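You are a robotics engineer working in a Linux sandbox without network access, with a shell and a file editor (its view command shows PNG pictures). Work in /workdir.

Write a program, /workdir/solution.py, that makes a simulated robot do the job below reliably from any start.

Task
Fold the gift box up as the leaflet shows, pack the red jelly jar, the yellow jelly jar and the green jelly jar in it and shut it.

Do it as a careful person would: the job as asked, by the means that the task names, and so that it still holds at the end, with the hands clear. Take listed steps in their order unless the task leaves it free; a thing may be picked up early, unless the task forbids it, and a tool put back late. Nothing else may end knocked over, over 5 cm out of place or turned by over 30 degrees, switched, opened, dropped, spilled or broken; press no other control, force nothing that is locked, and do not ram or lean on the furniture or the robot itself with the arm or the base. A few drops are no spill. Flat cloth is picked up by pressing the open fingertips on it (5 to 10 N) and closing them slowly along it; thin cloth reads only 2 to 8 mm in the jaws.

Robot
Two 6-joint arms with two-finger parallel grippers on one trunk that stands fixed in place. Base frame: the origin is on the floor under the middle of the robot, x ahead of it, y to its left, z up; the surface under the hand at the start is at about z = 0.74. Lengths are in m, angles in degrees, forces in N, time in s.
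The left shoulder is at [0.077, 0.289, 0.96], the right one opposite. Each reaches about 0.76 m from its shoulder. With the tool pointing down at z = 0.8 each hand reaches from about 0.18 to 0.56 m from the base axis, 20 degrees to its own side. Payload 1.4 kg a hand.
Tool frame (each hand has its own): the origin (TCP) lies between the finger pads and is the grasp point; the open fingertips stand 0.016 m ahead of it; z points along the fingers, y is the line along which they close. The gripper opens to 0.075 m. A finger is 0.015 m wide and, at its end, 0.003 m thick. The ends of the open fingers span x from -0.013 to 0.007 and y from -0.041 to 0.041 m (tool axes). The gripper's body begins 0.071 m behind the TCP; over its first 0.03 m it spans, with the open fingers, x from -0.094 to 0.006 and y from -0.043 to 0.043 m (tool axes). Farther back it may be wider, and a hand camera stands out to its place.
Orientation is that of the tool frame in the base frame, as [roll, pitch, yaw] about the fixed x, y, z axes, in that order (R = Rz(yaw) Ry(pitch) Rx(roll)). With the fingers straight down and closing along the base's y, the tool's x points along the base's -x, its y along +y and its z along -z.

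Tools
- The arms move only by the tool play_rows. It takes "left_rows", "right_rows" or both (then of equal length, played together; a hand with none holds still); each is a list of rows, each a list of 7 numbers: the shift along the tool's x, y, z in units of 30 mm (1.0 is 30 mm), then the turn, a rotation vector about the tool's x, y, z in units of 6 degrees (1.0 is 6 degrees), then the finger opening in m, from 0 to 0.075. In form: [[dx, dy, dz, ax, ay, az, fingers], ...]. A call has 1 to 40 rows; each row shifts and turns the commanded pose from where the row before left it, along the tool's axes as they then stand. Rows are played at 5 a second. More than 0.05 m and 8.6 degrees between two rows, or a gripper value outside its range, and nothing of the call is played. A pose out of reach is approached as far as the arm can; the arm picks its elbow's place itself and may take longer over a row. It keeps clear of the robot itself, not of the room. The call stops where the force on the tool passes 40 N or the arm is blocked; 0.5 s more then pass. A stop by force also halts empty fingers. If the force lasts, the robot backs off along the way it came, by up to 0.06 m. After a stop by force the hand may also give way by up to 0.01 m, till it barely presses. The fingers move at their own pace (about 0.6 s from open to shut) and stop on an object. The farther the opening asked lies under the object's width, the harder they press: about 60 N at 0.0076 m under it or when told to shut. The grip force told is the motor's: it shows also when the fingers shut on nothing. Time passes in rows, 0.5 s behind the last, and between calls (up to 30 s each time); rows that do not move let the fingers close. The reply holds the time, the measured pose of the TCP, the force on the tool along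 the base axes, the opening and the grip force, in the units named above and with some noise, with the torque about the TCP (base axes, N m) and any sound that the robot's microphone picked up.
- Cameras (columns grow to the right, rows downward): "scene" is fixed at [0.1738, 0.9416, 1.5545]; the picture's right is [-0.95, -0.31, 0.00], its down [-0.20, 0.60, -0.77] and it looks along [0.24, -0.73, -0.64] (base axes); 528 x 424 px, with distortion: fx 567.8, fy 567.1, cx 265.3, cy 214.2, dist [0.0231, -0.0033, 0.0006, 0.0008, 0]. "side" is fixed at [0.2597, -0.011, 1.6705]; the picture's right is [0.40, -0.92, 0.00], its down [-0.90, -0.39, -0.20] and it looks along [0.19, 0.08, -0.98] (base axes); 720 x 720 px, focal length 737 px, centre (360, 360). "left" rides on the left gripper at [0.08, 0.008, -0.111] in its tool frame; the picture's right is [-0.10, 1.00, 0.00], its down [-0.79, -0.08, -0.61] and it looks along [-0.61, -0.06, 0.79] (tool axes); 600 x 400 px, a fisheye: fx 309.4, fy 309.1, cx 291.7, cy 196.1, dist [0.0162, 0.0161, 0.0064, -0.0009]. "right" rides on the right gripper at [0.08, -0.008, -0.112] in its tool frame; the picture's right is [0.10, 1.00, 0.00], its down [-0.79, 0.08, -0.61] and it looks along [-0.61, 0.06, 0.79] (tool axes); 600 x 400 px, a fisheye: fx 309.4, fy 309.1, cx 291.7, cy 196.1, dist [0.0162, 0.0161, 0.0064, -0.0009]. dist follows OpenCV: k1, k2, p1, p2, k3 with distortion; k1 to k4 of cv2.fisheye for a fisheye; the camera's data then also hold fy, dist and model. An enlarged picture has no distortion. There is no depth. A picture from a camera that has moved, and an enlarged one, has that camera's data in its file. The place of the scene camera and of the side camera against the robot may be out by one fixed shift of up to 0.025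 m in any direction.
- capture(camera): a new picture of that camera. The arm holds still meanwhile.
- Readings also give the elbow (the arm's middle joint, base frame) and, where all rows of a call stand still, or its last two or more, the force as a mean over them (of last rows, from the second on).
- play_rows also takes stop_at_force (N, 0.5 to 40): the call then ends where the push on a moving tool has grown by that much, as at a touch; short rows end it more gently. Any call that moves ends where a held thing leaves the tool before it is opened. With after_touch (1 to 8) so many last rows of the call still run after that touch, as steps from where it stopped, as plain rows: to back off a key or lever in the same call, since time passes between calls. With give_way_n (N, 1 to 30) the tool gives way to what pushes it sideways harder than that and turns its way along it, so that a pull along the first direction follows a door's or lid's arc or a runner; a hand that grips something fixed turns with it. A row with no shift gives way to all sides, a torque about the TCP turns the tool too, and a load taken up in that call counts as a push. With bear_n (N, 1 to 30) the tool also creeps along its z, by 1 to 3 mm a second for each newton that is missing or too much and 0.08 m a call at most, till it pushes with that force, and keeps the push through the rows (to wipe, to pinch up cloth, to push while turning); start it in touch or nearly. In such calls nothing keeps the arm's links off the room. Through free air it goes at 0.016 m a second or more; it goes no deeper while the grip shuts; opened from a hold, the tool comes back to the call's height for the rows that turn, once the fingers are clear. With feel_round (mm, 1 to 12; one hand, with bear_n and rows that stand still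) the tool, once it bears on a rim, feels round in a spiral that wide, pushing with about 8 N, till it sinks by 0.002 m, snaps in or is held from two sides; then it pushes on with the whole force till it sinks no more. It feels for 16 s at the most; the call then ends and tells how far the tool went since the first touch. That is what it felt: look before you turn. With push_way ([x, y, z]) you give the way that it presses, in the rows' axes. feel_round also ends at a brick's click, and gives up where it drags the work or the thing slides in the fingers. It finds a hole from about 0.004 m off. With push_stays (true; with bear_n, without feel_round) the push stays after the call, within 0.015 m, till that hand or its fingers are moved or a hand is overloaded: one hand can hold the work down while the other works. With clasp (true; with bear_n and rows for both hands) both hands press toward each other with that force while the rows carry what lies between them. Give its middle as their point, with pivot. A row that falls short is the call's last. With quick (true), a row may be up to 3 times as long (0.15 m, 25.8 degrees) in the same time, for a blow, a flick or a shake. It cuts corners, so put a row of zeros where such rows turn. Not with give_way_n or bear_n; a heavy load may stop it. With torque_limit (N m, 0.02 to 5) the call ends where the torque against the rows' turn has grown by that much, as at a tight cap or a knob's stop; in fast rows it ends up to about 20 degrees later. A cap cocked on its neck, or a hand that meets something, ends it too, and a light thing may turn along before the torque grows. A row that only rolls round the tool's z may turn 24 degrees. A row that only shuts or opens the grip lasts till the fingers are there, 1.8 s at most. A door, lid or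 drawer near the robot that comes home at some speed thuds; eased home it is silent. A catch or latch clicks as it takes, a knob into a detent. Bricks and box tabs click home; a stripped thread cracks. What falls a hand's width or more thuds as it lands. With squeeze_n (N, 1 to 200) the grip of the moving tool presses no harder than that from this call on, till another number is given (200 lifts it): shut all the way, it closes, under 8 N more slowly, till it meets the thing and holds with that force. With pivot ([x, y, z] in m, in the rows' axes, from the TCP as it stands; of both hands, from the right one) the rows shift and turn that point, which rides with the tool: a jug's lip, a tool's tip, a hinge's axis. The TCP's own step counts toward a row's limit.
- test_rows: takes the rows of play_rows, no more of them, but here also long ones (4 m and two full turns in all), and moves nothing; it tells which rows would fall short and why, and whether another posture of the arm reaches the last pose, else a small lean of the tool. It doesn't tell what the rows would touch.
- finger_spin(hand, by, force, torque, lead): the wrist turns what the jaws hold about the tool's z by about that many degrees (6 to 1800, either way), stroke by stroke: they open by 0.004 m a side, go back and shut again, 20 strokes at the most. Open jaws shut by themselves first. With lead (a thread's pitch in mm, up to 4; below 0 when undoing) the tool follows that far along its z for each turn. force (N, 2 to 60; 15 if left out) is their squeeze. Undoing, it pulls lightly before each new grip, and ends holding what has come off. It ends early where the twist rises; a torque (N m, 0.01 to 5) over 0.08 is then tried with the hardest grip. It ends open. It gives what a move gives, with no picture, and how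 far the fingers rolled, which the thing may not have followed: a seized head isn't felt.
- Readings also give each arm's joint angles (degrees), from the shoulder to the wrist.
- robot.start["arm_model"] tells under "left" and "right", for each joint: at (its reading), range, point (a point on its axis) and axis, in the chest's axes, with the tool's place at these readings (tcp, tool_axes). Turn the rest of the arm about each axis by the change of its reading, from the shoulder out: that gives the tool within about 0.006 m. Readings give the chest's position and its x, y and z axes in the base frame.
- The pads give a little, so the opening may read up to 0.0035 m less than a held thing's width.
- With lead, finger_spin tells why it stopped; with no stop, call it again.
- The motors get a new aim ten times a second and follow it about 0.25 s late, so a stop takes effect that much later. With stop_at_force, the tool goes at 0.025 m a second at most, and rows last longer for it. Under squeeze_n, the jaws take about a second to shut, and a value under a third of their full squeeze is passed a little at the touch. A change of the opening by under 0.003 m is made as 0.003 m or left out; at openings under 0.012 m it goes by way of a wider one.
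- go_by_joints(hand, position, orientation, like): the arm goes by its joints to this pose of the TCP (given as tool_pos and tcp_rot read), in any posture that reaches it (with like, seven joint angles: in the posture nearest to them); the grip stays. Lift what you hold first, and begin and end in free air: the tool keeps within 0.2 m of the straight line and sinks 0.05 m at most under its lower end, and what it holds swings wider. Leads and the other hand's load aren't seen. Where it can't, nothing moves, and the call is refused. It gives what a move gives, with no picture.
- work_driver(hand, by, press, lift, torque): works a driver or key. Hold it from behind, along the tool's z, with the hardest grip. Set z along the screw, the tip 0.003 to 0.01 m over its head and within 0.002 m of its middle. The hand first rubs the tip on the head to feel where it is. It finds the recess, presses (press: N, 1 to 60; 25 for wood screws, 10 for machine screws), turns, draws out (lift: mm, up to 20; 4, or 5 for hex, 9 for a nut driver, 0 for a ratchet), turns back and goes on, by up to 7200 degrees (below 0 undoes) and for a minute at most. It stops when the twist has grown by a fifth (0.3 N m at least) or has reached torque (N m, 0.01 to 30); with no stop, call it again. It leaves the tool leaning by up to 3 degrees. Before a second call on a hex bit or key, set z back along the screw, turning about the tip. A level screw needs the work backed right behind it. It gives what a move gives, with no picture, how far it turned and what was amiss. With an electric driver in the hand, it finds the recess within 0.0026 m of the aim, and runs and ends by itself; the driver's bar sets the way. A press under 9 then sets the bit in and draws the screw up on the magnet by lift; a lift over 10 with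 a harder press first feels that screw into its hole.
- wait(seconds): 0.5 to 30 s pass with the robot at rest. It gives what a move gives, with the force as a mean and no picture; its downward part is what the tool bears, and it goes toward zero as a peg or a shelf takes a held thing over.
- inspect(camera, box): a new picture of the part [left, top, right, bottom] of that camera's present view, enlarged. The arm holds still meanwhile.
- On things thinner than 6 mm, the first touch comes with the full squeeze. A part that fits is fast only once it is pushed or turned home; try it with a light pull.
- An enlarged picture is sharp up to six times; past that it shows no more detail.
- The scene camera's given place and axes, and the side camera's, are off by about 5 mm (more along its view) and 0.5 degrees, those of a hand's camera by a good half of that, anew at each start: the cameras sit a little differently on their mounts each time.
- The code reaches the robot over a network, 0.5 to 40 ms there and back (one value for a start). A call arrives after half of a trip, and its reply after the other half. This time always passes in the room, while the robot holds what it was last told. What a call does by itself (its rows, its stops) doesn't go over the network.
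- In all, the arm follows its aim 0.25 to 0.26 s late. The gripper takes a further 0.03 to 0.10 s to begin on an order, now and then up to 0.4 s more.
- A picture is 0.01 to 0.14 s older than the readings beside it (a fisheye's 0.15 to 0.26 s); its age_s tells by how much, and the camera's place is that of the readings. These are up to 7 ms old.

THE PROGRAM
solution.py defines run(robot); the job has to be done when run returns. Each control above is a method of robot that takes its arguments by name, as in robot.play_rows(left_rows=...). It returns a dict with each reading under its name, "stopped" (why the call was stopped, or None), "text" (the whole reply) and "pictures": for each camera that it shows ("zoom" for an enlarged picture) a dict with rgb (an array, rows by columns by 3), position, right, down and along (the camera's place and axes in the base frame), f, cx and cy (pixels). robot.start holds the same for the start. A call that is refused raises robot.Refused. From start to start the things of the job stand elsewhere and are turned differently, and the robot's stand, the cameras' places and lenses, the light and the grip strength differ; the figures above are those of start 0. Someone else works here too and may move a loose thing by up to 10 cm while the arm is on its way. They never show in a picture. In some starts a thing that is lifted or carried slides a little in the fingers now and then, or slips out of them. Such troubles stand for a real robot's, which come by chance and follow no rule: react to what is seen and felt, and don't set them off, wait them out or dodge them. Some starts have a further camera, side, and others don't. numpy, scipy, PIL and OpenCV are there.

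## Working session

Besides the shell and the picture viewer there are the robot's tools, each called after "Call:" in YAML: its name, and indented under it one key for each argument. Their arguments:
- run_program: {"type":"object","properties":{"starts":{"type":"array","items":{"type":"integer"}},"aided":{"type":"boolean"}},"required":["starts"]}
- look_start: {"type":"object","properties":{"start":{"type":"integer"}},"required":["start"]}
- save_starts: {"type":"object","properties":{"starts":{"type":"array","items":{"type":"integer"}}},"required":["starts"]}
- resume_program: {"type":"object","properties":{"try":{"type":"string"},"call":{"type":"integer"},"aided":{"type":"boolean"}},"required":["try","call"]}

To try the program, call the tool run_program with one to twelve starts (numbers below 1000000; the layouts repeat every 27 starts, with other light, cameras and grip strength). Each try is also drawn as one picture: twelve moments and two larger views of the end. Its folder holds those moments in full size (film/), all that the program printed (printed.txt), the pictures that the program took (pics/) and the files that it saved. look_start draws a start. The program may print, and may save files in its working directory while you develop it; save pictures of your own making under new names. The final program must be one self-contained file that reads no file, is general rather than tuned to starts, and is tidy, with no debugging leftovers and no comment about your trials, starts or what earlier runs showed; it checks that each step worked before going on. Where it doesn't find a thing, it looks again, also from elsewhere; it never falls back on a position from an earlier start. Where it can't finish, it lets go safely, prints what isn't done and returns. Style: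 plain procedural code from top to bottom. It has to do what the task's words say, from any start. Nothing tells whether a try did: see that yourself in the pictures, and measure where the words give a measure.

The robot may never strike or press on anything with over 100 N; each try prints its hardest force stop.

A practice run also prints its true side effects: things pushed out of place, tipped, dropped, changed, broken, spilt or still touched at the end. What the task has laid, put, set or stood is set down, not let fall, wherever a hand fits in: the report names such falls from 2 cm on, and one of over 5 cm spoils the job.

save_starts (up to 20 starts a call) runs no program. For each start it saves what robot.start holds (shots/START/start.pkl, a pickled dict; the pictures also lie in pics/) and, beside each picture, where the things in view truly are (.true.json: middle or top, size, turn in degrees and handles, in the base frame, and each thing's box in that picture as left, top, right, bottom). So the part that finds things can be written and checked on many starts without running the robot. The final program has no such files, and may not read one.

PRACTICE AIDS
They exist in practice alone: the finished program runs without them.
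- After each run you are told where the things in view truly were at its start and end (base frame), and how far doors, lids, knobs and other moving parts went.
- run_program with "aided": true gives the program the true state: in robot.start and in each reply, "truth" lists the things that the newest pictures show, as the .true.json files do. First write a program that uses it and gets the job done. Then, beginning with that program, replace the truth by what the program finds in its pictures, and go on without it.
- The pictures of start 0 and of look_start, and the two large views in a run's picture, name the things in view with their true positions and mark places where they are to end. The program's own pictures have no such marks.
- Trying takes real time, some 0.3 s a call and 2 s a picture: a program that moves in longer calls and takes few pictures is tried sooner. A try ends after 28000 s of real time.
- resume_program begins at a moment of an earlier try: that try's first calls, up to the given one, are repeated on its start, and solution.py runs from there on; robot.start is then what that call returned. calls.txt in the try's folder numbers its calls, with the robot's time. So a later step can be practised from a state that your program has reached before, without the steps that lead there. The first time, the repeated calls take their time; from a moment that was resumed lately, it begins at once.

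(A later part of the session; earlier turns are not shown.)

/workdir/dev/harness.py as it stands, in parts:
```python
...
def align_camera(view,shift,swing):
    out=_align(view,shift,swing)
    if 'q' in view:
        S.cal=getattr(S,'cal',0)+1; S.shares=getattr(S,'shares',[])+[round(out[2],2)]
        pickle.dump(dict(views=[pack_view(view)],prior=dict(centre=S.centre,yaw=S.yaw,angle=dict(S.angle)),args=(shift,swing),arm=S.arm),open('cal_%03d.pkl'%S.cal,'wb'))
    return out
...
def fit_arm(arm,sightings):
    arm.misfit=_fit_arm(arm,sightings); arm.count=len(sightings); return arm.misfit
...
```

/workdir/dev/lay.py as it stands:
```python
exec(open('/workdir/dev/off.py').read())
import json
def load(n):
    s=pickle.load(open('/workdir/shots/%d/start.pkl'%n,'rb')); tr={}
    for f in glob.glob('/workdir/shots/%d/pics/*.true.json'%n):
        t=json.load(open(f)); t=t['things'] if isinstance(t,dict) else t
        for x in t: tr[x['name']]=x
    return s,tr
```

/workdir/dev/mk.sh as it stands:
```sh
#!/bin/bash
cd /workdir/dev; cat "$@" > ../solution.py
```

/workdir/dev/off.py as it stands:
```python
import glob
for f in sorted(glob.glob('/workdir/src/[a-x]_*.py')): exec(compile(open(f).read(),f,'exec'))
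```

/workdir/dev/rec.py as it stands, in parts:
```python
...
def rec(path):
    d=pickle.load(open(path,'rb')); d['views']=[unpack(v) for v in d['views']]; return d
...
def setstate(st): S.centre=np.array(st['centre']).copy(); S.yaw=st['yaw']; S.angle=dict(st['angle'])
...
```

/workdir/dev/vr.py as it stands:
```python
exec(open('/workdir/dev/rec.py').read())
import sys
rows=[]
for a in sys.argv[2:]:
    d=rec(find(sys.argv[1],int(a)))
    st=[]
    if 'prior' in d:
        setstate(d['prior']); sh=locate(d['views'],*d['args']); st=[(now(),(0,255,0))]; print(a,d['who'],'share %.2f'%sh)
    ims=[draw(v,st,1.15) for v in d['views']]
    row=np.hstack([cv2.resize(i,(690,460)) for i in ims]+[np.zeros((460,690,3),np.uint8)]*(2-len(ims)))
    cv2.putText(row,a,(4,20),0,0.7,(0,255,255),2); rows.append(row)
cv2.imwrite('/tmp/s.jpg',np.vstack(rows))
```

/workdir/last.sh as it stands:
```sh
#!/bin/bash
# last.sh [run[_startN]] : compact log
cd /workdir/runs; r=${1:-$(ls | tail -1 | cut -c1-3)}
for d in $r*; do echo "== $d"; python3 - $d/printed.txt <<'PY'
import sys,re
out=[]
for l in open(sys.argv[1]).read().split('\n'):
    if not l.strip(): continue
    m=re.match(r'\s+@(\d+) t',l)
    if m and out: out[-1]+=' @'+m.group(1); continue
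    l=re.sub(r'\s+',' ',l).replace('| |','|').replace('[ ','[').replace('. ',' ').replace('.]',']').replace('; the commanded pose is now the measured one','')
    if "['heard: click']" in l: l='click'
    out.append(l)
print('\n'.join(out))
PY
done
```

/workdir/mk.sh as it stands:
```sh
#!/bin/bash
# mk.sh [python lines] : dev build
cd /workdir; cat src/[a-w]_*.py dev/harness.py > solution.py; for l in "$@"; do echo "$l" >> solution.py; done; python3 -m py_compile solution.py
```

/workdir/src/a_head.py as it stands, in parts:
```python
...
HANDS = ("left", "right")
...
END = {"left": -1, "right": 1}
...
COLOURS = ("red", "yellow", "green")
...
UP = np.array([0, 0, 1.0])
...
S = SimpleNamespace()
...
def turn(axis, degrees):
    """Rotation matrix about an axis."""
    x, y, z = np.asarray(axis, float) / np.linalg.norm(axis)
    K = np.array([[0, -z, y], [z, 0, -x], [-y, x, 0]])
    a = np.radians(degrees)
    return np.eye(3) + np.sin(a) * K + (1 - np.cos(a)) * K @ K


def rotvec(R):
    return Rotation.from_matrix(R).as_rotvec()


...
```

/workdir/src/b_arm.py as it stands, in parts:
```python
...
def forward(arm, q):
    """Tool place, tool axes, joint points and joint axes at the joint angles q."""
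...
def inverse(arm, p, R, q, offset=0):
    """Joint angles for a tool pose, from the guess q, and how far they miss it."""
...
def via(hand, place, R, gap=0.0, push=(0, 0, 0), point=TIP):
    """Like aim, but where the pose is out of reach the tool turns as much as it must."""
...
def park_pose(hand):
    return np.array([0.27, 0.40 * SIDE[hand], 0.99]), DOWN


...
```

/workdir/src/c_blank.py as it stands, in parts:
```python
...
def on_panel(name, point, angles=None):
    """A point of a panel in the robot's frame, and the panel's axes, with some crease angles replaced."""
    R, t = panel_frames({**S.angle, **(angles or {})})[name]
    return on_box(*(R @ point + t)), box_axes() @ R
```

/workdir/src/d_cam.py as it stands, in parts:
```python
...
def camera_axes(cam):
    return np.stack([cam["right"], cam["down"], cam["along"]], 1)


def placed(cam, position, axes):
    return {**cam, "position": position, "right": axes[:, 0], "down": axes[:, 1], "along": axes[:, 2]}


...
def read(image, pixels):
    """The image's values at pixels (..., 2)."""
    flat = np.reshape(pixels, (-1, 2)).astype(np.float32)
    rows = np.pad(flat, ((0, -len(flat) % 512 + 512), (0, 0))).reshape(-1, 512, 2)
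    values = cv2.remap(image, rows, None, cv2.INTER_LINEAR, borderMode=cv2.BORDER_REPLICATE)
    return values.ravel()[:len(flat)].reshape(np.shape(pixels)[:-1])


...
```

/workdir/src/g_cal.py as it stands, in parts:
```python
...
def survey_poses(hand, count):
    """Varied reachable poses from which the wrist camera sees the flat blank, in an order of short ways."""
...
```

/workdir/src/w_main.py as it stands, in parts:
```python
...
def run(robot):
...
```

```bash
cd /workdir; cat > /tmp/a.py <<'E'
exec(open('/workdir/dev/rec.py').read())
np.set_printoptions(precision=3,suppress=True,linewidth=170)
for n in (15,29,30,44):
    d=rec('runs/075_start13/cal_%03d.pkl'%n); print(n,d['prior']['centre'],d['prior']['yaw'])
d=rec('runs/075_start13/cal_044.pkl'); setstate(d['prior']); S.arm=d['arm']; arm=S.arm['right']
print(arm.offset,arm.shift)
arm.goal=np.r_[inverse(arm,*park_pose('right'),arm.at)[0],0]
P=survey_poses('right',14)
for q in P:
    t,Q,pts,_=forward(arm,q); print(np.round(np.degrees(q)),t,Q[:,2],'wrist',pts[4],'elbow',pts[2])
for q in np.linspace(P[11],P[12],10):
    t,Q,pts,_=forward(arm,q); print(np.round(np.degrees(q)),t,Q[:,2],'wrist',pts[4],'elbow',pts[2])
print(np.degrees(arm.range))
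E
python3 /tmp/a.py; ls runs/075_start13/film runs/075_start13/pics | head -30
```

```text
15 [0.435 0.094] -43.000254117306156
29 [0.432 0.082] -40.056630515267926
30 [0.432 0.082] -40.056630515267926
44 [0.432 0.082] -40.056630515267926
[0. 0. 0. 0. 0. 0.] [0. 0. 0.]
[24. 41. 83. 47. 70. 34.] [ 0.422 -0.053  0.85 ] [ 0.004  0.377 -0.926] wrist [ 0.5   -0.107  1.009] elbow [ 0.236 -0.223  1.16 ]
[ 37.  28. 101.  37.  59.  18.] [0.307 0.007 0.872] [-0.144  0.537 -0.831] wrist [ 0.402 -0.043  1.024] elbow [ 0.175 -0.214  1.193]
[34. 33. 91. 37. 78. 14.] [ 0.395 -0.017  0.857] [ 0.139  0.348 -0.927] wrist [ 0.443 -0.039  1.036] elbow [ 0.197 -0.207  1.18 ]
[47. 40. 72. 53. 76.  1.] [0.344 0.066 0.892] [ 0.003  0.361 -0.933] wrist [0.398 0.064 1.07 ] elbow [ 0.188 -0.162  1.163]
[50. 51. 59. 53. 79.  9.] [0.357 0.109 0.86 ] [ 0.044  0.347 -0.937] wrist [0.407 0.108 1.04 ] elbow [ 0.206 -0.129  1.126]
[37. 60. 38. 70. 89. 17.] [0.459 0.019 0.874] [ 0.158  0.149 -0.976] wrist [0.504 0.032 1.053] elbow [ 0.259 -0.151  1.091]
[ 52.  50.  59.  55.  94. -16.] [0.388 0.076 0.865] [ 0.225  0.17  -0.96 ] wrist [0.39  0.118 1.046] elbow [ 0.198 -0.125  1.129]
[ 48.  35.  72.  66.  97. -14.] [ 0.357 -0.017  0.918] [ 0.162  0.01  -0.987] wrist [0.377 0.049 1.09 ] elbow [ 0.176 -0.173  1.176]
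[ 52.  38.  79.  49.  90. -15.] [0.344 0.041 0.867] [ 0.146  0.191 -0.971] wrist [0.36  0.079 1.048] elbow [ 0.173 -0.158  1.169]
[ 45.  39.  80.  46.  72. -39.] [0.367 0.039 0.854] [-0.045  0.387 -0.921] wrist [0.406 0.042 1.034] elbow [ 0.193 -0.169  1.165]
[ 46.  44.  64.  60.  93. -40.] [0.413 0.018 0.893] [ 0.188  0.124 -0.974] wrist [0.411 0.068 1.07 ] elbow [ 0.2   -0.153  1.151]
[ 35.  49.  56.  70.  86. -46.] [ 0.45  -0.053  0.885] [ 0.029  0.106 -0.994] wrist [ 0.484 -0.005  1.059] elbow [ 0.239 -0.175  1.134]
[44. 69. 21. 77. 68. 52.] [0.383 0.136 0.898] [-0.101  0.412 -0.906] wrist [0.471 0.09  1.052] elbow [ 0.253 -0.116  1.054]
[41. 29. 95. 25. 87. 77.] [0.403 0.064 0.892] [ 0.347  0.377 -0.859] wrist [ 0.407 -0.002  1.058] elbow [ 0.173 -0.203  1.19 ]
[ 35.  49.  56.  70.  86. -46.] [ 0.45  -0.053  0.885] [ 0.029  0.106 -0.994] wrist [ 0.484 -0.005  1.059] elbow [ 0.239 -0.175  1.134]
[ 36.  51.  52.  71.  84. -35.] [ 0.443 -0.034  0.884] [ 0.02   0.144 -0.989] wrist [0.485 0.007 1.059] elbow [ 0.243 -0.168  1.126]
[ 37.  53.  48.  72.  82. -24.] [ 0.435 -0.013  0.883] [ 0.01   0.18  -0.984] wrist [0.486 0.018 1.059] elbow [ 0.246 -0.161  1.118]
[ 38.  56.  44.  73.  80. -13.] [0.427 0.008 0.883] [-0.002  0.216 -0.976] wrist [0.486 0.029 1.058] elbow [ 0.248 -0.154  1.109]
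[39. 58. 40. 73. 78. -2.] [0.419 0.029 0.884] [-0.015  0.251 -0.968] wrist [0.485 0.04  1.058] elbow [ 0.25  -0.148  1.1  ]
[40. 60. 36. 74. 76.  9.] [0.411 0.051 0.885] [-0.03   0.285 -0.958] wrist [0.484 0.051 1.057] elbow [ 0.252 -0.141  1.091]
[41. 62. 32. 75. 74. 19.] [0.404 0.073 0.888] [-0.046  0.319 -0.947] wrist [0.481 0.062 1.056] elbow [ 0.253 -0.135  1.082]
[42. 65. 28. 76. 72. 30.] [0.396 0.094 0.891] [-0.063  0.351 -0.934] wrist [0.479 0.072 1.055] elbow [ 0.253 -0.128  1.073]
[43. 67. 24. 76. 70. 41.] [0.389 0.115 0.894] [-0.082  0.382 -0.921] wrist [0.475 0.081 1.053] elbow [ 0.254 -0.122  1.063]
[44. 69. 21. 77. 68. 52.] [0.383 0.136 0.898] [-0.101  0.412 -0.906] wrist [0.471 0.09  1.052] elbow [ 0.253 -0.116  1.054]
[[-146.281  171.281]
 [ -86.281  116.281]
 [   3.719  173.281]
 [ -86.281   86.281]
 [   3.719  176.281]
 [-116.281  116.281]]
runs/075_start13/film:
00_0s.png
01_15s.png
02_35s.png
03_47s.png
04_58s.png
05_70s.png
06_89s.png
07_102s.png
08_116s.png
09_130s.png
10_157s.png
11_175s.png

runs/075_start13/pics:
000_left.json
000_left.png
000_right.json
000_right.png
000_scene.json
000_scene.png
000_side.json
000_side.png
006_left.json
006_left.png
008_left.json
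008_left.png
010_left.json
010_left.png
013_left.json
```

```bash
cd /workdir; cat > /tmp/a.py <<'E'
exec(open('/workdir/dev/lay.py').read())
np.set_printoptions(precision=3,suppress=True,linewidth=170)
for n in list(range(33))+[1003,2004,5555,77777]:
    s,tr=load(n); b=tr['gift box']
    J=[(c,np.array(tr[c+' jelly jar']['centre'][:2])) for c in COLOURS if c+' jelly jar' in tr]
    print(n,np.array(b['centre'][:2]),'%4.0f'%b['yaw'],' '.join('%s%s r%.3f l%.3f'%(c[0],p,np.linalg.norm(p-[0.06,-0.3]),np.linalg.norm(p-[0.06,0.3])) for c,p in J), 'side' in s['pictures'], np.round(s['pictures']['scene']['position'],2))
E
python3 /tmp/a.py
```

```text
0 [0.392 0.05 ]   23 r[ 0.422 -0.114] r0.407 l0.550 y[ 0.355 -0.191] r0.314 l0.573 g[ 0.452 -0.191] r0.407 l0.628 True [0.17 0.94 1.55]
1 [0.377 0.115]  -95 r[ 0.525 -0.103] r0.505 l0.615 y[ 0.586 -0.174] r0.541 l0.708 g[ 0.445 -0.146] r0.415 l0.589 True [0.45 0.69 1.4 ]
2 [0.489 0.045]   70 r[ 0.46  -0.271] r0.401 l0.697 y[ 0.662 -0.293] r0.602 l0.845 g[ 0.675 -0.205] r0.622 l0.796 True [0.14 0.82 1.57]
3 [0.362 0.104]  -14 r[ 0.741 -0.065] r0.720 l0.773 y[0.594 0.031] r0.628 l0.598 g[ 0.42  -0.099] r0.412 l0.537 True [ 0.78 -0.68  1.34]
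4 [ 0.389 -0.029]  -40 r[ 0.326 -0.259] r0.269 l0.619 y[ 0.422 -0.205] r0.374 l0.621 g[ 0.388 -0.308] r0.328 l0.691 True [0.19 0.61 1.36]
5 [0.433 0.043]  -86 r[ 0.265 -0.132] r0.265 l0.478 y[ 0.517 -0.223] r0.463 l0.695 g[ 0.581 -0.099] r0.558 l0.656 True [ 0.38 -0.75  1.33]
6 [0.412 0.061]  -83 r[ 0.427 -0.188] r0.384 l0.611 y[ 0.366 -0.116] r0.357 l0.516 g[ 0.601 -0.216] r0.547 l0.748 True [0.33 0.96 1.51]
7 [0.503 0.073]    0 r[ 0.437 -0.158] r0.403 l0.593 y[ 0.372 -0.193] r0.330 l0.583 g[ 0.565 -0.156] r0.525 l0.680 True [0.19 0.7  1.37]
8 [0.453 0.211] -128 r[ 0.635 -0.211] r0.582 l0.769 y[ 0.415 -0.117] r0.399 l0.548 g[ 0.49  -0.012] r0.518 l0.531 True [ 0.21 -0.56  1.58]
9 [0.379 0.145] -155 r[ 0.3   -0.249] r0.245 l0.599 y[ 0.554 -0.2  ] r0.504 l0.703 g[ 0.393 -0.223] r0.342 l0.620 True [0.19 0.68 1.39]
10 [0.501 0.097] -130 r[ 0.408 -0.158] r0.376 l0.575 y[ 0.517 -0.159] r0.478 l0.648 g[ 0.659 -0.159] r0.615 l0.755 True [0.36 1.   1.51]
11 [0.465 0.181]  164 r[ 0.523 -0.084] r0.511 l0.602 y[ 0.508 -0.155] r0.471 l0.639 g[ 0.6   -0.156] r0.559 l0.707 True [0.33 0.63 1.39]
12 [ 0.41  -0.075]  -60 r[ 0.407 -0.231] r0.354 l0.634 y[ 0.61  -0.201] r0.559 l0.744 g[ 0.526 -0.318] r0.466 l0.774 True [0.33 0.45 1.47]
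13 [0.431 0.096]  -43 r[ 0.361 -0.238] r0.307 l0.616 y[ 0.326 -0.147] r0.307 l0.520 g[ 0.455 -0.248] r0.398 l0.676 True [0.47 0.77 1.35]
14 [0.329 0.138] -169 r[ 0.571 -0.176] r0.526 l0.698 y[ 0.625 -0.112] r0.595 l0.699 g[ 0.436 -0.138] r0.409 l0.577 True [ 0.55 -0.93  1.55]
15 [0.368 0.071]  -94 r[ 0.465 -0.199] r0.417 l0.643 y[ 0.559 -0.166] r0.517 l0.683 g[ 0.439 -0.121] r0.419 l0.566 True [0.15 1.19 1.82]
16 [0.469 0.11 ]    9 r[ 0.495 -0.151] r0.460 l0.627 y[ 0.404 -0.191] r0.361 l0.600 g[ 0.584 -0.109] r0.558 l0.665 True [0.35 1.05 1.53]
17 [0.32  0.116]  -20 r[ 0.433 -0.132] r0.409 l0.571 y[ 0.653 -0.187] r0.604 l0.767 g[0.645 0.108] r0.713 l0.616 True [ 1.02 -1.11  1.98]
18 [0.446 0.103] -112 r[ 0.353 -0.189] r0.313 l0.570 y[ 0.648 -0.108] r0.619 l0.716 g[ 0.451 -0.12 ] r0.430 l0.574 True [0.22 0.66 1.49]
19 [0.478 0.036]  -84 r[ 0.467 -0.251] r0.410 l0.685 y[ 0.615 -0.329] r0.556 l0.839 g[ 0.62  -0.232] r0.564 l0.772 True [0.33 0.39 1.57]
20 [0.42  0.295] -139 r[ 0.553 -0.087] r0.537 l0.627 y[ 0.472 -0.104] r0.456 l0.577 g[ 0.385 -0.138] r0.363 l0.545 True [-0.28  0.74  2.29]
21 [0.443 0.162]  -80 r[ 0.374 -0.12 ] r0.362 l0.524 y[ 0.363 -0.228] r0.311 l0.609 g[ 0.595 -0.233] r0.539 l0.755 True [-0.    0.94  1.54]
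22 [0.447 0.056] -126 r[ 0.582 -0.149] r0.543 l0.689 y[ 0.348 -0.142] r0.328 l0.528 g[ 0.623 -0.027] r0.626 l0.651 True [0.32 0.95 1.54]
23 [0.412 0.128]  -95 r[ 0.345 -0.113] r0.341 l0.502 y[ 0.459 -0.099] r0.447 l0.564 g[ 0.479 -0.187] r0.434 l0.642 True [0.84 0.46 1.48]
24 [0.437 0.171] -113 r[ 0.408 -0.134] r0.386 l0.556 y[ 0.536 -0.126] r0.507 l0.639 g[ 0.62 -0.15] r0.580 l0.718 True [ 0.18 -0.52  1.6 ]
25 [0.516 0.064]    2 r[ 0.421 -0.15 ] r0.391 l0.577 y[ 0.527 -0.191] r0.480 l0.678 g[ 0.592 -0.12 ] r0.562 l0.678 True [0.25 0.69 1.37]
26 [0.438 0.107]   45 r[ 0.297 -0.134] r0.289 l0.494 y[ 0.401 -0.128] r0.382 l0.547 g[ 0.334 -0.242] r0.280 l0.607 True [0.28 0.61 1.47]
27 [0.392 0.05 ]   23 r[ 0.422 -0.114] r0.407 l0.550 y[ 0.355 -0.191] r0.314 l0.573 g[ 0.452 -0.191] r0.407 l0.628 True [0.05 0.81 1.66]
28 [0.377 0.115]  -95 r[ 0.525 -0.103] r0.505 l0.615 y[ 0.586 -0.174] r0.541 l0.708 g[ 0.445 -0.146] r0.415 l0.589 True [0.18 0.71 1.29]
29 [0.489 0.045]   70 r[ 0.46  -0.271] r0.401 l0.697 y[ 0.662 -0.293] r0.602 l0.845 g[ 0.675 -0.205] r0.622 l0.796 True [0.35 0.54 1.43]
30 [0.362 0.104]  -14 r[ 0.741 -0.065] r0.720 l0.773 y[0.594 0.031] r0.628 l0.598 g[ 0.42  -0.099] r0.412 l0.537 True [ 0.78 -0.63  1.41]
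31 [ 0.389 -0.029]  -40 r[ 0.326 -0.259] r0.269 l0.619 y[ 0.422 -0.205] r0.374 l0.621 g[ 0.387 -0.308] r0.327 l0.690 True [0.31 0.52 1.5 ]
32 [0.433 0.043]  -86 r[ 0.265 -0.132] r0.265 l0.478 y[ 0.517 -0.223] r0.463 l0.695 g[ 0.581 -0.099] r0.558 l0.656 True [-0.21  0.88  1.53]
1003 [ 0.389 -0.029]  -40 r[ 0.326 -0.259] r0.269 l0.619 y[ 0.422 -0.205] r0.374 l0.621 g[ 0.388 -0.308] r0.328 l0.691 True [0.29 0.53 1.48]
2004 [0.412 0.061]  -83 r[ 0.427 -0.188] r0.384 l0.611 y[ 0.366 -0.116] r0.357 l0.516 g[ 0.601 -0.216] r0.547 l0.748 True [0.19 1.28 1.73]
5555 [0.42  0.295] -139 r[ 0.553 -0.087] r0.537 l0.627 y[ 0.472 -0.104] r0.456 l0.577 g[ 0.385 -0.138] r0.363 l0.545 True [ 0.19 -0.55  1.63]
77777 [0.32  0.116]  -20 r[ 0.433 -0.132] r0.409 l0.571 y[ 0.653 -0.187] r0.604 l0.767 g[0.645 0.108] r0.713 l0.616 True [ 0.94 -0.57  1.39]
```

View /workdir/runs/075_start3/film.png

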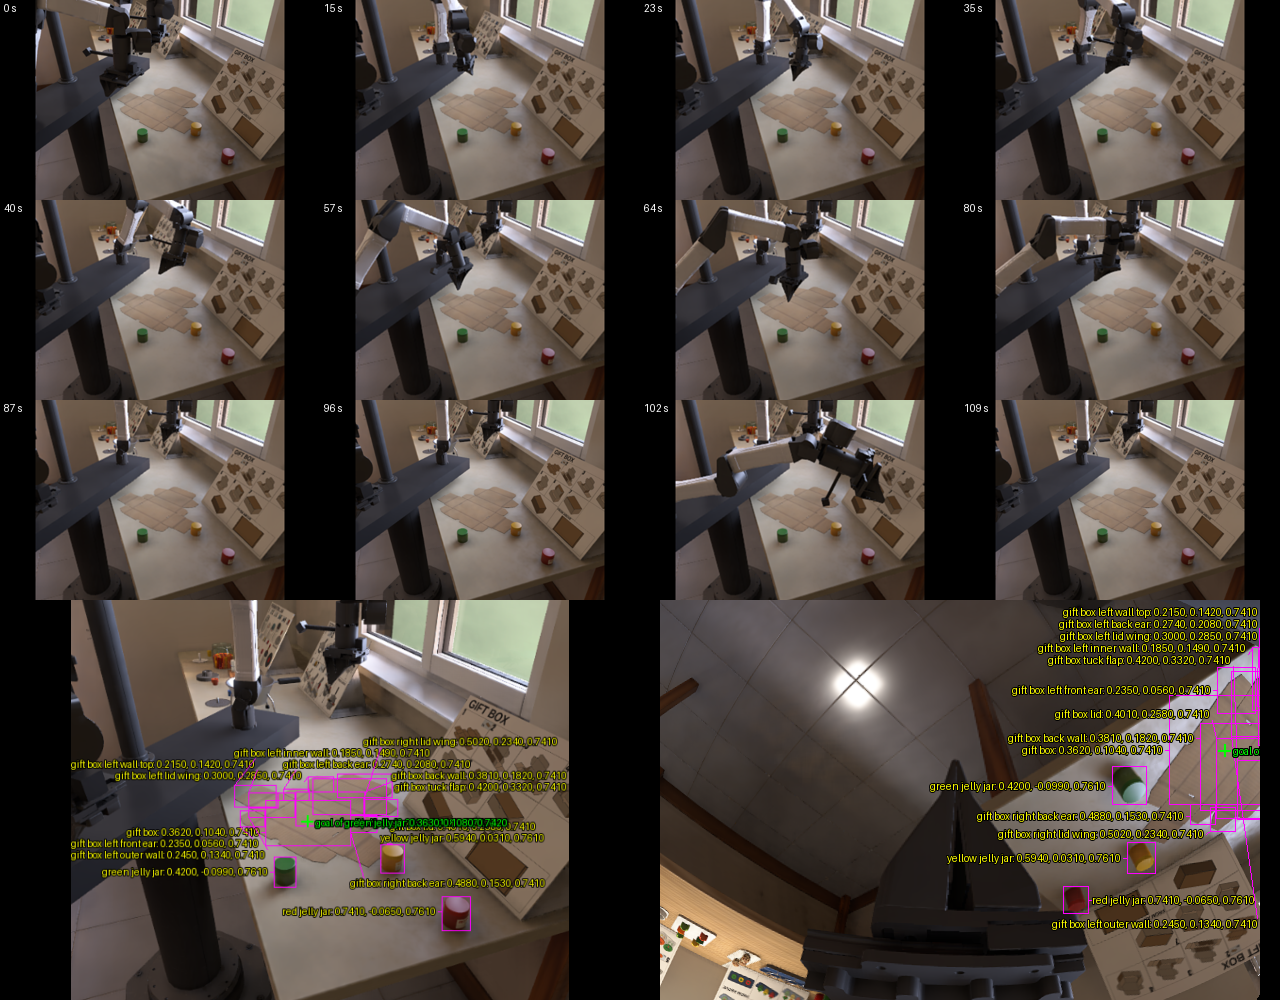

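```bash
cd /workdir; python3 dev/vr.py 075_start3 2 3; ls runs/075_start3/pics | tail -4
```

```text
080_scene.json
080_scene.png
082_right.json
082_right.png
```

View /tmp/s.jpg

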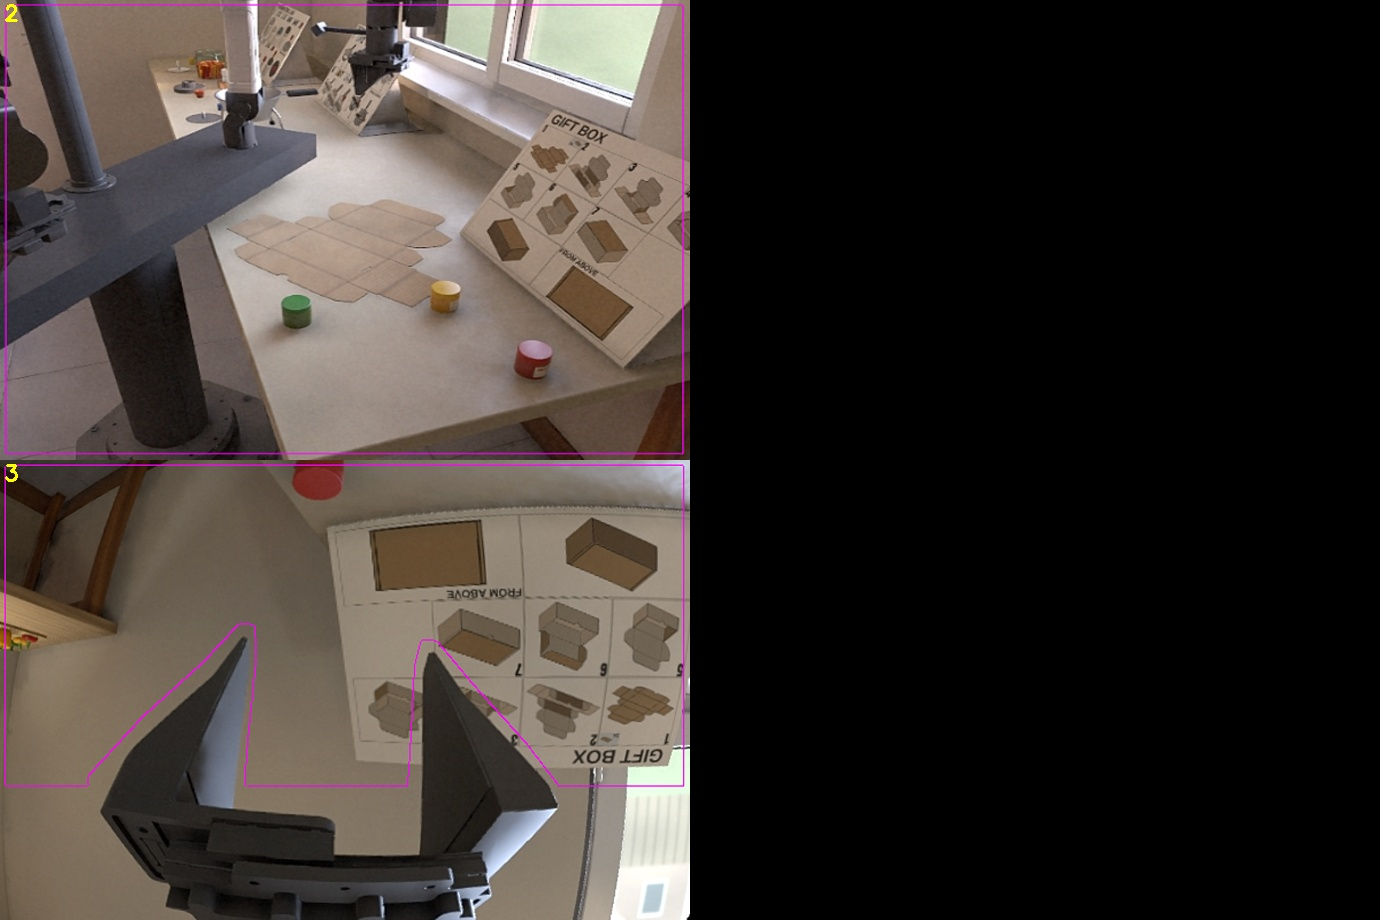

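```bash
cd /workdir; cat > dev/cals.py <<'E'
# cache of calibration sightings with the TRUE blank pose as gauge
exec(open('/workdir/dev/rec.py').read())
import os,sys,re
np.set_printoptions(precision=3,suppress=True,linewidth=170)
def sightings(run,first,last):
    f='/tmp/cal_%s_%d.pkl'%(run,first)
    if os.path.exists(f): return pickle.load(open(f,'rb'))
    s,tr=load(int(run.split('start')[1])%27); b=tr['gift box']; out=[]
    for n in range(first,last+1):
        d=rec('runs/%s/cal_%03d.pkl'%(run,n)); setstate(d['prior']); v=d['views'][0]
        w,prec,sh=align_camera(v,*d['args'])
        if sh<0.8: continue
        Q=turn(UP,b['yaw']-S.yaw); w=placed(w,[*b['centre'][:2],0]+Q@(w['position']-[*S.centre,0]),Q@camera_axes(w))
        cover = np.linalg.inv(prec) + np.diag(np.repeat([0.0007, 0.0025], 3) ** 2)
        out.append(({k:w[k] for k in('position','right','down','along','q','seat')},np.linalg.cholesky(np.linalg.inv(cover)).T))
    r=(d['arm'],out); pickle.dump(r,open(f,'wb')); return r
SETS=[(r,h,a) for r in ('075_start0','075_start12','075_start13','075_start3') for h,a in (('left',1),('right',15))]
E
cat > /tmp/a.py <<'E'
exec(open('/workdir/dev/cals.py').read())
for r,h,a in SETS:
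    arms,sg=sightings(r,a,a+13); arm=arms[h]
    if r=='075_start13' and h=='right': sg=sg[:5]+sg[6:]
    for name,sp in (('as is',np.r_[0.02,0.01,0.01,[0.05]*3,[0.04]*3,[0.004]*3,[0.005]*3]),('mount free',np.r_[0.02,0.01,0.01,[0.05]*3,[0.04]*3,[0.04]*3,[0.005]*3]),('all free',np.r_[[0.1]*6,[0.04]*3,[0.04]*3,[0.1]*3]),('no shift',np.r_[[0.1]*6,[0.001]*3,[0.004]*3,[0.005]*3])):
        CALIBRATION_SPREAD=sp; m=fit_arm(arm,sg)
        print(r,h,'%-10s %.2f'%(name,m),np.round(np.degrees(arm.offset),1),np.round(arm.shift*1000),np.round(arm.mount[:3]*1000),np.round(np.degrees(arm.mount[3:]),1))
E
python3 /tmp/a.py
```

```text
075_start0 left as is      0.65 [ 1.   0.2  0.2 -3.9  1.7 -0.8] [-15.   1.   2.] [ 0.  2. -5.] [ 0.2 -0.4 -0. ]
075_start0 left mount free 0.65 [ 1.   0.2  0.3 -4.   1.7 -0.7] [-15.   1.   1.] [ 0.  2. -6.] [ 0.2 -0.4  0. ]
075_start0 left all free   0.64 [ 1.1  0.2  0.6 -4.3  1.8 -0.2] [-14.   1.   3.] [ 0.  4. -6.] [ 0.3 -0.5  0.6]
075_start0 left no shift   0.69 [ 1.2 -0.2  1.  -4.3  1.8 -0.5] [-12.   1.   0.] [ 0.  2. -7.] [ 0.2 -0.4 -0. ]
075_start0 right as is      1.07 [-0.7  0.3  0.2  4.9  0.2 -1.4] [15.  2. -6.] [-5.  3.  2.] [ 0.  -0.2 -0. ]
075_start0 right mount free 1.07 [-0.7  0.3  0.2  4.9  0.2 -1.4] [15.  1. -6.] [-5.  4.  3.] [ 0.  -0.1 -0. ]
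075_start0 right all free   1.06 [-0.8  0.4  0.2  4.9  0.2 -0.5] [15.  1. -5.] [-5.  2.  3.] [ 0.  -0.2 -0.9]
075_start0 right no shift   1.13 [-1.   1.1 -0.3  4.5  0.3 -1.7] [11.  1. -0.] [-5.  3.  5.] [-0.  -0.1 -0. ]
075_start12 left as is      0.68 [-0.9  0.1  0.  -1.  -1.5  1.7] [-7.  2. -2.] [-5.  1.  1.] [-0.2 -0.2 -0. ]
075_start12 left mount free 0.68 [-0.9  0.1  0.  -1.  -1.5  1.7] [-7.  2. -2.] [-5.  1.  1.] [-0.2 -0.2 -0. ]
075_start12 left all free   0.68 [-0.9  0.2 -0.  -1.1 -1.6  1.1] [-7.  2. -1.] [-5. -1.  1.] [-0.2 -0.3 -0.7]
075_start12 left no shift   0.74 [-0.8 -0.2  0.7 -1.4 -1.6  1.8] [-4.  2. -0.] [-4.  1.  1.] [-0.2 -0.3 -0. ]
075_start12 right as is      0.80 [ 0.1  0.   0.   0.1  0.3 -2.6] [ 2.  1. -2.] [ 2.  3. -0.] [ 0.1  0.  -0.1]
075_start12 right mount free 0.80 [ 0.1  0.   0.   0.1  0.3 -2.6] [ 2.  1. -2.] [ 2.  3. -1.] [ 0.1  0.  -0. ]
075_start12 right all free   0.80 [ 0.   0.   0.   0.1  0.3 -0.9] [ 2.  1. -2.] [ 2. -0. -1.] [ 0.2  0.  -1.8]
075_start12 right no shift   0.81 [ 0.   0.1  0.  -0.1  0.3 -2.6] [ 1.  0. -0.] [2. 3. 0.] [ 0.1  0.  -0. ]
075_start13 left as is      0.91 [ 0.1 -0.1 -0.1  2.9  1.2 -2.6] [ 9. -3. -3.] [-3.  2. -0.] [-0.  -0.2  0. ]
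075_start13 left mount free 0.91 [ 0.1 -0.1 -0.1  2.9  1.2 -2.6] [ 9. -3. -3.] [-3.  2.  0.] [-0.  -0.2  0. ]
075_start13 left all free   0.91 [ 0.1 -0.1 -0.1  3.   1.3 -1.3] [ 9. -3. -3.] [-4.  5.  0.] [ 0.  -0.2  1.3]
075_start13 left no shift   0.96 [ 0.1  0.2 -0.5  2.9  1.3 -2.6] [ 7. -1. -0.] [-4.  2.  2.] [ 0.1 -0.1 -0. ]
075_start13 right as is      0.90 [-0.4  0.1  0.4  4.3 -0.  -1.3] [19.  2. -5.] [-1.  0.  2.] [-0.1 -0.  -0. ]
075_start13 right mount free 0.90 [-0.4  0.1  0.5  4.3 -0.  -1.3] [19.  2. -4.] [-1.  0.  2.] [-0.1 -0.  -0. ]
075_start13 right all free   0.90 [-0.4 -0.   0.7  4.2 -0.  -0.5] [19.  2. -4.] [-1. -2.  2.] [-0.1 -0.  -0.8]
075_start13 right no shift   1.01 [-0.7  1.2 -0.6  4.2 -0.  -1.6] [14.  1.  0.] [-1. -0.  2.] [-0.   0.1 -0. ]
075_start3 left as is      0.68 [-0.7 -0.2  0.2  0.2 -1.   6.3] [ 1.  3. -4.] [-3.  2. -4.] [ 0.4  0.  -0.1]
075_start3 left mount free 0.68 [-0.7 -0.3  0.2  0.2 -1.   6.3] [ 1.  3. -4.] [-3.  2. -4.] [ 0.4  0.  -0. ]
075_start3 left all free   0.67 [-0.8 -0.4  0.5  0.  -0.9  3.3] [ 2.  2. -4.] [-2. -4. -5.] [ 0.4  0.  -3. ]
075_start3 left no shift   0.71 [-1.  -0.2  0.8 -0.4 -1.   6. ] [ 1.  1. -0.] [-2.  2. -4.] [ 0.4  0.  -0. ]
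075_start3 right as is      1.10 [ 0.6  1.  -0.7  3.1  2.2 -1.9] [12.  3. -7.] [ 1. -2. -1.] [-0.2 -0.3 -0. ]
075_start3 right mount free 1.10 [ 0.6  1.  -0.7  3.1  2.2 -1.9] [12.  3. -7.] [ 1. -2. -2.] [-0.2 -0.3 -0. ]
075_start3 right all free   1.04 [ 0.6  1.6 -1.3  3.3  2.3 -1.1] [12.  2. -6.] [ 1. -3. -2.] [-0.3 -0.5 -0.8]
075_start3 right no shift   1.15 [ 0.1  2.3 -1.7  2.7  2.2 -2.3] [ 7.  1. -0.] [ 0. -2. -0.] [-0.3 -0.2  0. ]
```

```bash
cd /workdir; cat > /tmp/a.py <<'E'
exec(open('/workdir/dev/rec.py').read())
np.set_printoptions(precision=3,suppress=True,linewidth=170)
for key in ('075_start12_470','075_start0_494'):
    vars(S).update(pickle.load(open('state/%s.pkl'%key,'rb')))
    print(key,S.centre,S.yaw,S.angle['lid'],S.angle['tuck'],S.angle['back'])
    for cx in (0.41,0.425,0.44):
      S.centre=np.array([cx,0.036])
      for lid in (-12,-22):
        S.angle['lid']=lid; out=[]
        for hand in HANDS:
          for sl in (28,36,45):
            e, slant = END[hand], np.radians(sl)
            place, Q = on_panel("tuck", [e * 55, 235, 0])
            z, x = Q @ [-e * np.cos(slant), -np.sin(slant), 0], Q @ [e * np.sin(slant), -np.cos(slant), 0]
            R=np.stack([x, np.cross(z, x), z], 1)
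            arm=S.arm[hand]; arm.goal=np.r_[arm.at,0]
            q=via(hand,place,R)[:6]; p,Qq=forward(arm,q+arm.offset)[:2]
            out.append('%s%d %4.1f %s'%(hand[0],sl,np.degrees(np.linalg.norm(rotvec(Qq@R.T))),np.round(np.degrees(q[2:5])).astype(int)))
        print(cx,lid,' | '.join(out))
E
python3 /tmp/a.py; grep -l "left the tool" runs/*/printed.txt | tr '\n' ' '
```

```text
075_start12_470 [0.442 0.038] -90.54043461135421 -16.89200519802473 7.680198482469761 86.95212357104768
0.41 -12 l28  0.0 [68 61 30] | l36  0.0 [62 68 38] | l45  0.0 [53 75 46] | r28  0.0 [77 39 31] | r36  0.0 [67 51 38] | r45  0.0 [55 63 46]
0.41 -22 l28  0.6 [38 83 28] | l36  3.2 [36 83 36] | l45  6.5 [34 83 44] | r28  0.0 [52 59 27] | r36  0.0 [31 77 34] | r45  3.7 [20 83 42]
0.425 -12 l28  0.0 [61 65 30] | l36  0.0 [53 72 37] | l45  0.0 [42 80 46] | r28  0.0 [70 42 30] | r36  0.0 [60 55 38] | r45  0.0 [45 68 46]
0.425 -22 l28  2.3 [31 83 28] | l36  5.1 [30 83 36] | l45  8.6 [29 83 44] | r28  0.0 [41 65 27] | r36  1.7 [18 81 34] | r45  6.4 [18 81 42]
0.44 -12 l28  0.0 [52 69 30] | l36  0.0 [42 77 37] | l45  1.1 [32 83 46] | r28  0.0 [63 46 30] | r36  0.0 [51 60 38] | r45  0.0 [30 76 46]
0.44 -22 l28  4.1 [24 83 28] | l36  7.2 [23 83 35] | l45 10.9 [22 83 44] | r28  0.1 [14 79 27] | r36  4.3 [18 77 34] | r45  9.2 [18 77 42]
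075_start0_494 [0.436 0.037] -89.63411597961236 -18.74341722281854 9.561407499355134 87.4017757864216
0.41 -12 l28  0.0 [69 60 27] | l36  0.0 [62 67 35] | l45  0.0 [54 74 44] | r28  0.0 [83 31 31] | r36  0.0 [75 42 39] | r45  0.0 [65 53 47]
0.41 -22 l28  0.0 [34 86 25] | l36  3.0 [36 83 33] | l45  6.3 [34 83 41] | r28  0.0 [62 49 28] | r36  0.0 [48 63 35] | r45  0.0 [16 85 43]
0.425 -12 l28  0.0 [61 64 27] | l36  0.0 [54 71 35] | l45  0.0 [44 79 44] | r28  0.0 [78 34 31] | r36  0.0 [69 45 39] | r45  0.0 [57 57 47]
0.425 -22 l28  2.1 [31 83 25] | l36  4.9 [30 83 33] | l45  8.3 [29 83 41] | r28  0.0 [53 53 28] | r36  0.0 [35 70 35] | r45  2.9 [18 80 43]
0.44 -12 l28  0.0 [52 68 27] | l36  0.0 [43 76 35] | l45  0.7 [33 83 44] | r28  0.0 [71 37 31] | r36  0.0 [61 49 38] | r45  0.0 [48 61 47]
0.44 -22 l28  4.0 [23 83 25] | l36  7.0 [23 83 33] | l45 10.6 [23 83 41] | r28  0.0 [42 60 28] | r36  1.1 [18 77 35] | r45  5.7 [18 77 43]
runs/066_start19/printed.txt runs/075_start0/printed.txt 
```

```bash
cd /workdir; cat dev/x2.py; cat dev/x1.py | head -30; ./mk.sh "$(cat dev/x2.py)" "CFG.stop=lambda: S.angle['front']>9"; grep -n "075_start" state/index.txt | cut -d' ' -f1 | cut -d: -f2 | tr '\n' ' '
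```

```text
_play2=play
def play(paths,**k):
    _play2(paths,**k)
    c=caller()
    if 'look' in c or 'watch' in c: return
    S.robot.capture(camera='scene'); V=S.true
    print('%-12s fr%.0f c%s %.1f'%(c[-12:],V.angle['front'],np.round(mine(V.centre)*1000),wrap(V.yaw+S.gauge[2])),' '.join('%s %s goal%s F%s o%.0f'%(h[0],np.round((where(h)[0]-[0,0,TABLE])*1000,1),np.round((goal_pose(h)[0]-where(h)[0])*1000,1),np.round(force(h)),opening(h)*1000) for h in paths))
CFG.stop=after('crimp')
def peek(tag,hand='right'):
    c=S.fixed['scene']; (u,v),z=project(c,on_box(0,0,70)); h=0.17*c['f']/z; H,W=c['size']
    r=S.robot.inspect(camera='scene',box=[int(np.clip(a,0,m)) for a,m in ((u-h,W),(v-h,H),(u+h,W),(v+h,H))])
    if CFG.pics: save(tag.replace(' ','_'),r['pictures']['zoom']['rgb'])
    V=S.true; keep=box_state(); set_box((mine(V.centre),V.yaw+S.gauge[2],V.angle))
    R=where(hand)[1]; out=[]
    for name,sgn in (('tuck',1),('lid',-1)):
        p=where(hand,finger(R,opening(hand)+0.001,sgn*box_axes()[:,1]))[0]; o,Q=on_panel(name,[0,208.7,0]); out.append(np.round(Q.T@(p-o)*1000,1))
    set_box(keep)
    print('%-10s bk%.0f lid%.0f tuck%.0f w%.0f/%.0f c%s %.1f %s near%s far%s F%s o%.1f g%.1f'%(tag,V.angle['back'],V.angle['lid'],V.angle['tuck'],V.angle['wing-'],V.angle['wing+'],np.round(mine(V.centre)*1000),wrap(V.yaw+S.gauge[2]),V.tilt or '',*out,np.round(force(hand)),opening(hand)*1000,S.reading[hand+'_gripper_force']))
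075_start0_66 075_start3_66 075_start12_66 075_start12_90 075_start0_95 075_start12_102 075_start0_114 075_start12_117 075_start0_149 075_start12_148 075_start0_166 075_start12_164 075_start0_181 075_start12_179 075_start12_180 075_start0_198 075_start0_199 075_start12_194 075_start0_213 075_start12_207 075_start0_226 075_start12_220 075_start0_239 075_start12_233 075_start0_266 075_start12_257 075_start0_290 075_start0_291 075_start12_280 075_start12_281 075_start0_305 075_start12_295 075_start0_328 075_start12_318 075_start0_351 075_start12_341 075_start0_367 075_start0_381 075_start12_357 075_start0_408 075_start12_384 075_start0_435 075_start0_436 075_start12_411 075_start12_412 075_start0_452 075_start12_428 075_start0_493 075_start0_494 075_start12_469 075_start0_503 075_start12_470 075_start0_512 075_start12_479 075_start0_521 075_start12_488 075_start12_497 
```

Call:
resume_program:
  try: "075_start12"
  call: 194
  aided: true

```text
start 12: the program ran to its end; ended at 324 s after 21 calls; force stops 0; side effects: none; picture: runs/076_start12/film.png
truly, at the start (base frame, m): gift box middle [0.41, -0.075, 0.741], turned -60.0 degrees; red jelly jar middle [0.407, -0.231, 0.763], turned -141.0 degrees; gift box inside top [0.414, -0.073, 0.742], turned -60.0 degrees; yellow jelly jar middle [0.61, -0.201, 0.761], turned 48.0 degrees; green jelly jar middle [0.526, -0.318, 0.761], turned -142.0 degrees; gift box left front ear middle [0.287, -0.018, 0.741], turned to -0.0 degrees (shut 90.0, open 0.0); gift box left outer wall middle [0.35, 0.029, 0.741], turned to -0.0 degrees (shut 90.0, open 0.0); gift box left wall top middle [0.335, 0.056, 0.741], turned to -0.0 degrees (shut 90.0, open 0.0); gift box left inner wall middle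 [0.32, 0.083, 0.741], turned to -0.0 degrees (shut 90.0, open 0.0); gift box front wall middle [0.341, -0.115, 0.741], turned to -0.0 degrees (shut 90.0, open 0.0); gift box left back ear middle [0.423, 0.06, 0.741], turned to -0.0 degrees (shut 90.0, open 0.0); gift box back wall middle [0.48, -0.035, 0.741], turned to 0.0 degrees (shut 90.0, open 0.0); gift box right front ear middle [0.398, -0.21, 0.741], turned to -0.0 degrees (shut 90.0, open 0.0); gift box left lid wing middle [0.497, 0.095, 0.741], turned to 0.0 degrees (shut 90.0, open 0.0); gift box right outer wall middle [0.47, -0.179, 0.741], turned to 0.0 degrees (shut 90.0, open 0.0); gift box lid middle [0.548, 0.004, 0.741], turned to 0.0 degrees (shut 90.0, open 0.0)
truly, at the end (base frame, m): gift box middle [0.42, 0.042, 0.741], turned -3.0 degrees; red jelly jar middle [0.509, -0.186, 0.761], turned -160.0 degrees; gift box inside top [0.42, 0.046, 0.742], turned -3.0 degrees; yellow jelly jar middle [0.575, -0.185, 0.761], turned 51.0 degrees; green jelly jar middle [0.526, -0.318, 0.761], turned -142.0 degrees; gift box tuck flap middle [0.431, 0.275, 0.747], turned to 12.3 degrees (shut 90.0, open 0.0); gift box left lid wing middle [0.324, 0.206, 0.741], turned to 0.3 degrees (shut 90.0, open 0.0); gift box lid middle [0.428, 0.2, 0.741], turned to -0.0 degrees (shut 90.0, open 0.0); cross bar middle [0.408, 0.639, 0.748], turned 0.0 degrees; gift box left back ear middle [0.313, 0.125, 0.741], turned to 0.4 degrees (shut 90.0, open 0.0); gift box back wall middle [0.424, 0.122, 0.741], turned to 0.0 degrees (shut 90.0, open 0.0); gift box right lid wing middle [0.532, 0.196, 0.741], turned to 0.4 degrees (shut 90.0, open 0.0); gift box left wall top middle [0.269, 0.049, 0.741], turned to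 -0.0 degrees (shut 90.0, open 0.0); gift box left inner wall middle [0.238, 0.05, 0.741], turned to -0.0 degrees (shut 90.0, open 0.0); gift box left outer wall middle [0.3, 0.047, 0.741], turned to 0.1 degrees (shut 90.0, open 0.0); gift box left front ear middle [0.306, -0.031, 0.746], turned to 0.2 degrees (shut 90.0, open 0.0)
truly, parts that move: gift box left front ear turns from 90 (shut) to 0 (open) degrees: -0 at the start, -0 to 0.2 on the way, 0.2 at the end; gift box left outer wall turns from 90 (shut) to 0 (open) degrees: -0 at the start, -0 to 0.1 on the way, 0.1 at the end; gift box left wall top turns from 90 (shut) to 0 (open) degrees: -0 at the start, -0 to -0 on the way, -0 at the end; gift box left inner wall turns from 90 (shut) to 0 (open) degrees: -0 at the start, -0 to -0 on the way, -0 at the end; gift box front wall turns from 90 (shut) to 0 (open) degrees: -0 at the start, -0 to 10.8 on the way, 10.8 at the end; gift box left back ear turns from 90 (shut) to 0 (open) degrees: -0 at the start, -0 to 0.4 on the way, 0.4 at the end; gift box back wall turns from 90 (shut) to 0 (open) degrees: 0 at the start, -0.2 to 0 on the way, 0 at the end; gift box right front ear turns from 90 (shut) to 0 (open) degrees: -0 at the start, -0.1 to 0.2 on the way, 0.2 at the end
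resumed 075_start12_194 293.9_269.4_402.8_997.0_263.2_-399.4_991.6 293.9_269.4_402.8_996.7_263.2_-399.3_991.4
42/hover:280 fr0 c[423.  45.] -2.7 l [384.8 -35.   62.9] goal[ 1.3  0.8 -2.1] F[-3.  2.  0.] o75
42/hover:281 fr0 c[423.  45.] -2.7 l [382.7 -34.1   6.5] goal[ 3.4 -0.  -0.7] F[-1.  0.  0.] o75
043/land:291 fr0 c[423.  45.] -2.7 l [383.9 -33.8   0.2] goal[ 2.2 -0.4 -1.4] F[-2.  2.  4.] o75
8/crimp:1045 fr0 c[423.  45.] -2.7 l [383.6 -33.7   0.5] goal[  6.8  -2.5 -19. ] F[ 1. -2. 26.] o75
8/crimp:1046 fr0 c[423.  42.] -2.5 l [383.1 -32.3   0.5] goal[  7.3  -3.9 -19. ] F[ 2. -2. 25.] o65
8/crimp:1049 fr11 c[423.  42.] -2.5 l [385.6 -25.2  16.3] goal[ -5.2  22.3 -24.6] F[ 0. -0. 18.] o54
8/crimp:1052 fr11 c[423.  42.] -2.5 l [386.9 -32.4  23.3] goal[ -6.4  29.4 -31.6] F[-1. -1. 20.] o73
8/crimp:1053 fr11 c[423.  42.] -2.4 l [387.6 -27.7  91.5] goal[-4.3  0.5 -2.3] F[ 1. -1. -0.] o74
#20 crimp fr=11 | c [423.  42.] -2.4 |  | err [-1.5  0.8] -0.1  sh 0.97 
      @215 t324
```

```bash
cd /workdir; ./last.sh
```

```text
== 076_start12
resumed 075_start12_194 293.9_269.4_402.8_997.0_263.2_-399.4_991.6 293.9_269.4_402.8_996.7_263.2_-399.3_991.4
42/hover:280 fr0 c[423 45] -2.7 l [384.8 -35 62.9] goal[1.3 0.8 -2.1] F[-3 2 0] o75
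42/hover:281 fr0 c[423 45] -2.7 l [382.7 -34.1 6.5] goal[3.4 -0 -0.7] F[-1 0 0] o75
043/land:291 fr0 c[423 45] -2.7 l [383.9 -33.8 0.2] goal[2.2 -0.4 -1.4] F[-2 2 4] o75
8/crimp:1045 fr0 c[423 45] -2.7 l [383.6 -33.7 0.5] goal[6.8 -2.5 -19 ] F[1 -2 26] o75
8/crimp:1046 fr0 c[423 42] -2.5 l [383.1 -32.3 0.5] goal[7.3 -3.9 -19 ] F[2 -2 25] o65
8/crimp:1049 fr11 c[423 42] -2.5 l [385.6 -25.2 16.3] goal[-5.2 22.3 -24.6] F[0 -0 18] o54
8/crimp:1052 fr11 c[423 42] -2.5 l [386.9 -32.4 23.3] goal[-6.4 29.4 -31.6] F[-1 -1 20] o73
8/crimp:1053 fr11 c[423 42] -2.4 l [387.6 -27.7 91.5] goal[-4.3 0.5 -2.3] F[1 -1 -0] o74
#20 crimp fr=11 | c [423 42] -2.4 | err [-1.5 0.8] -0.1 sh 0.97  @215
```

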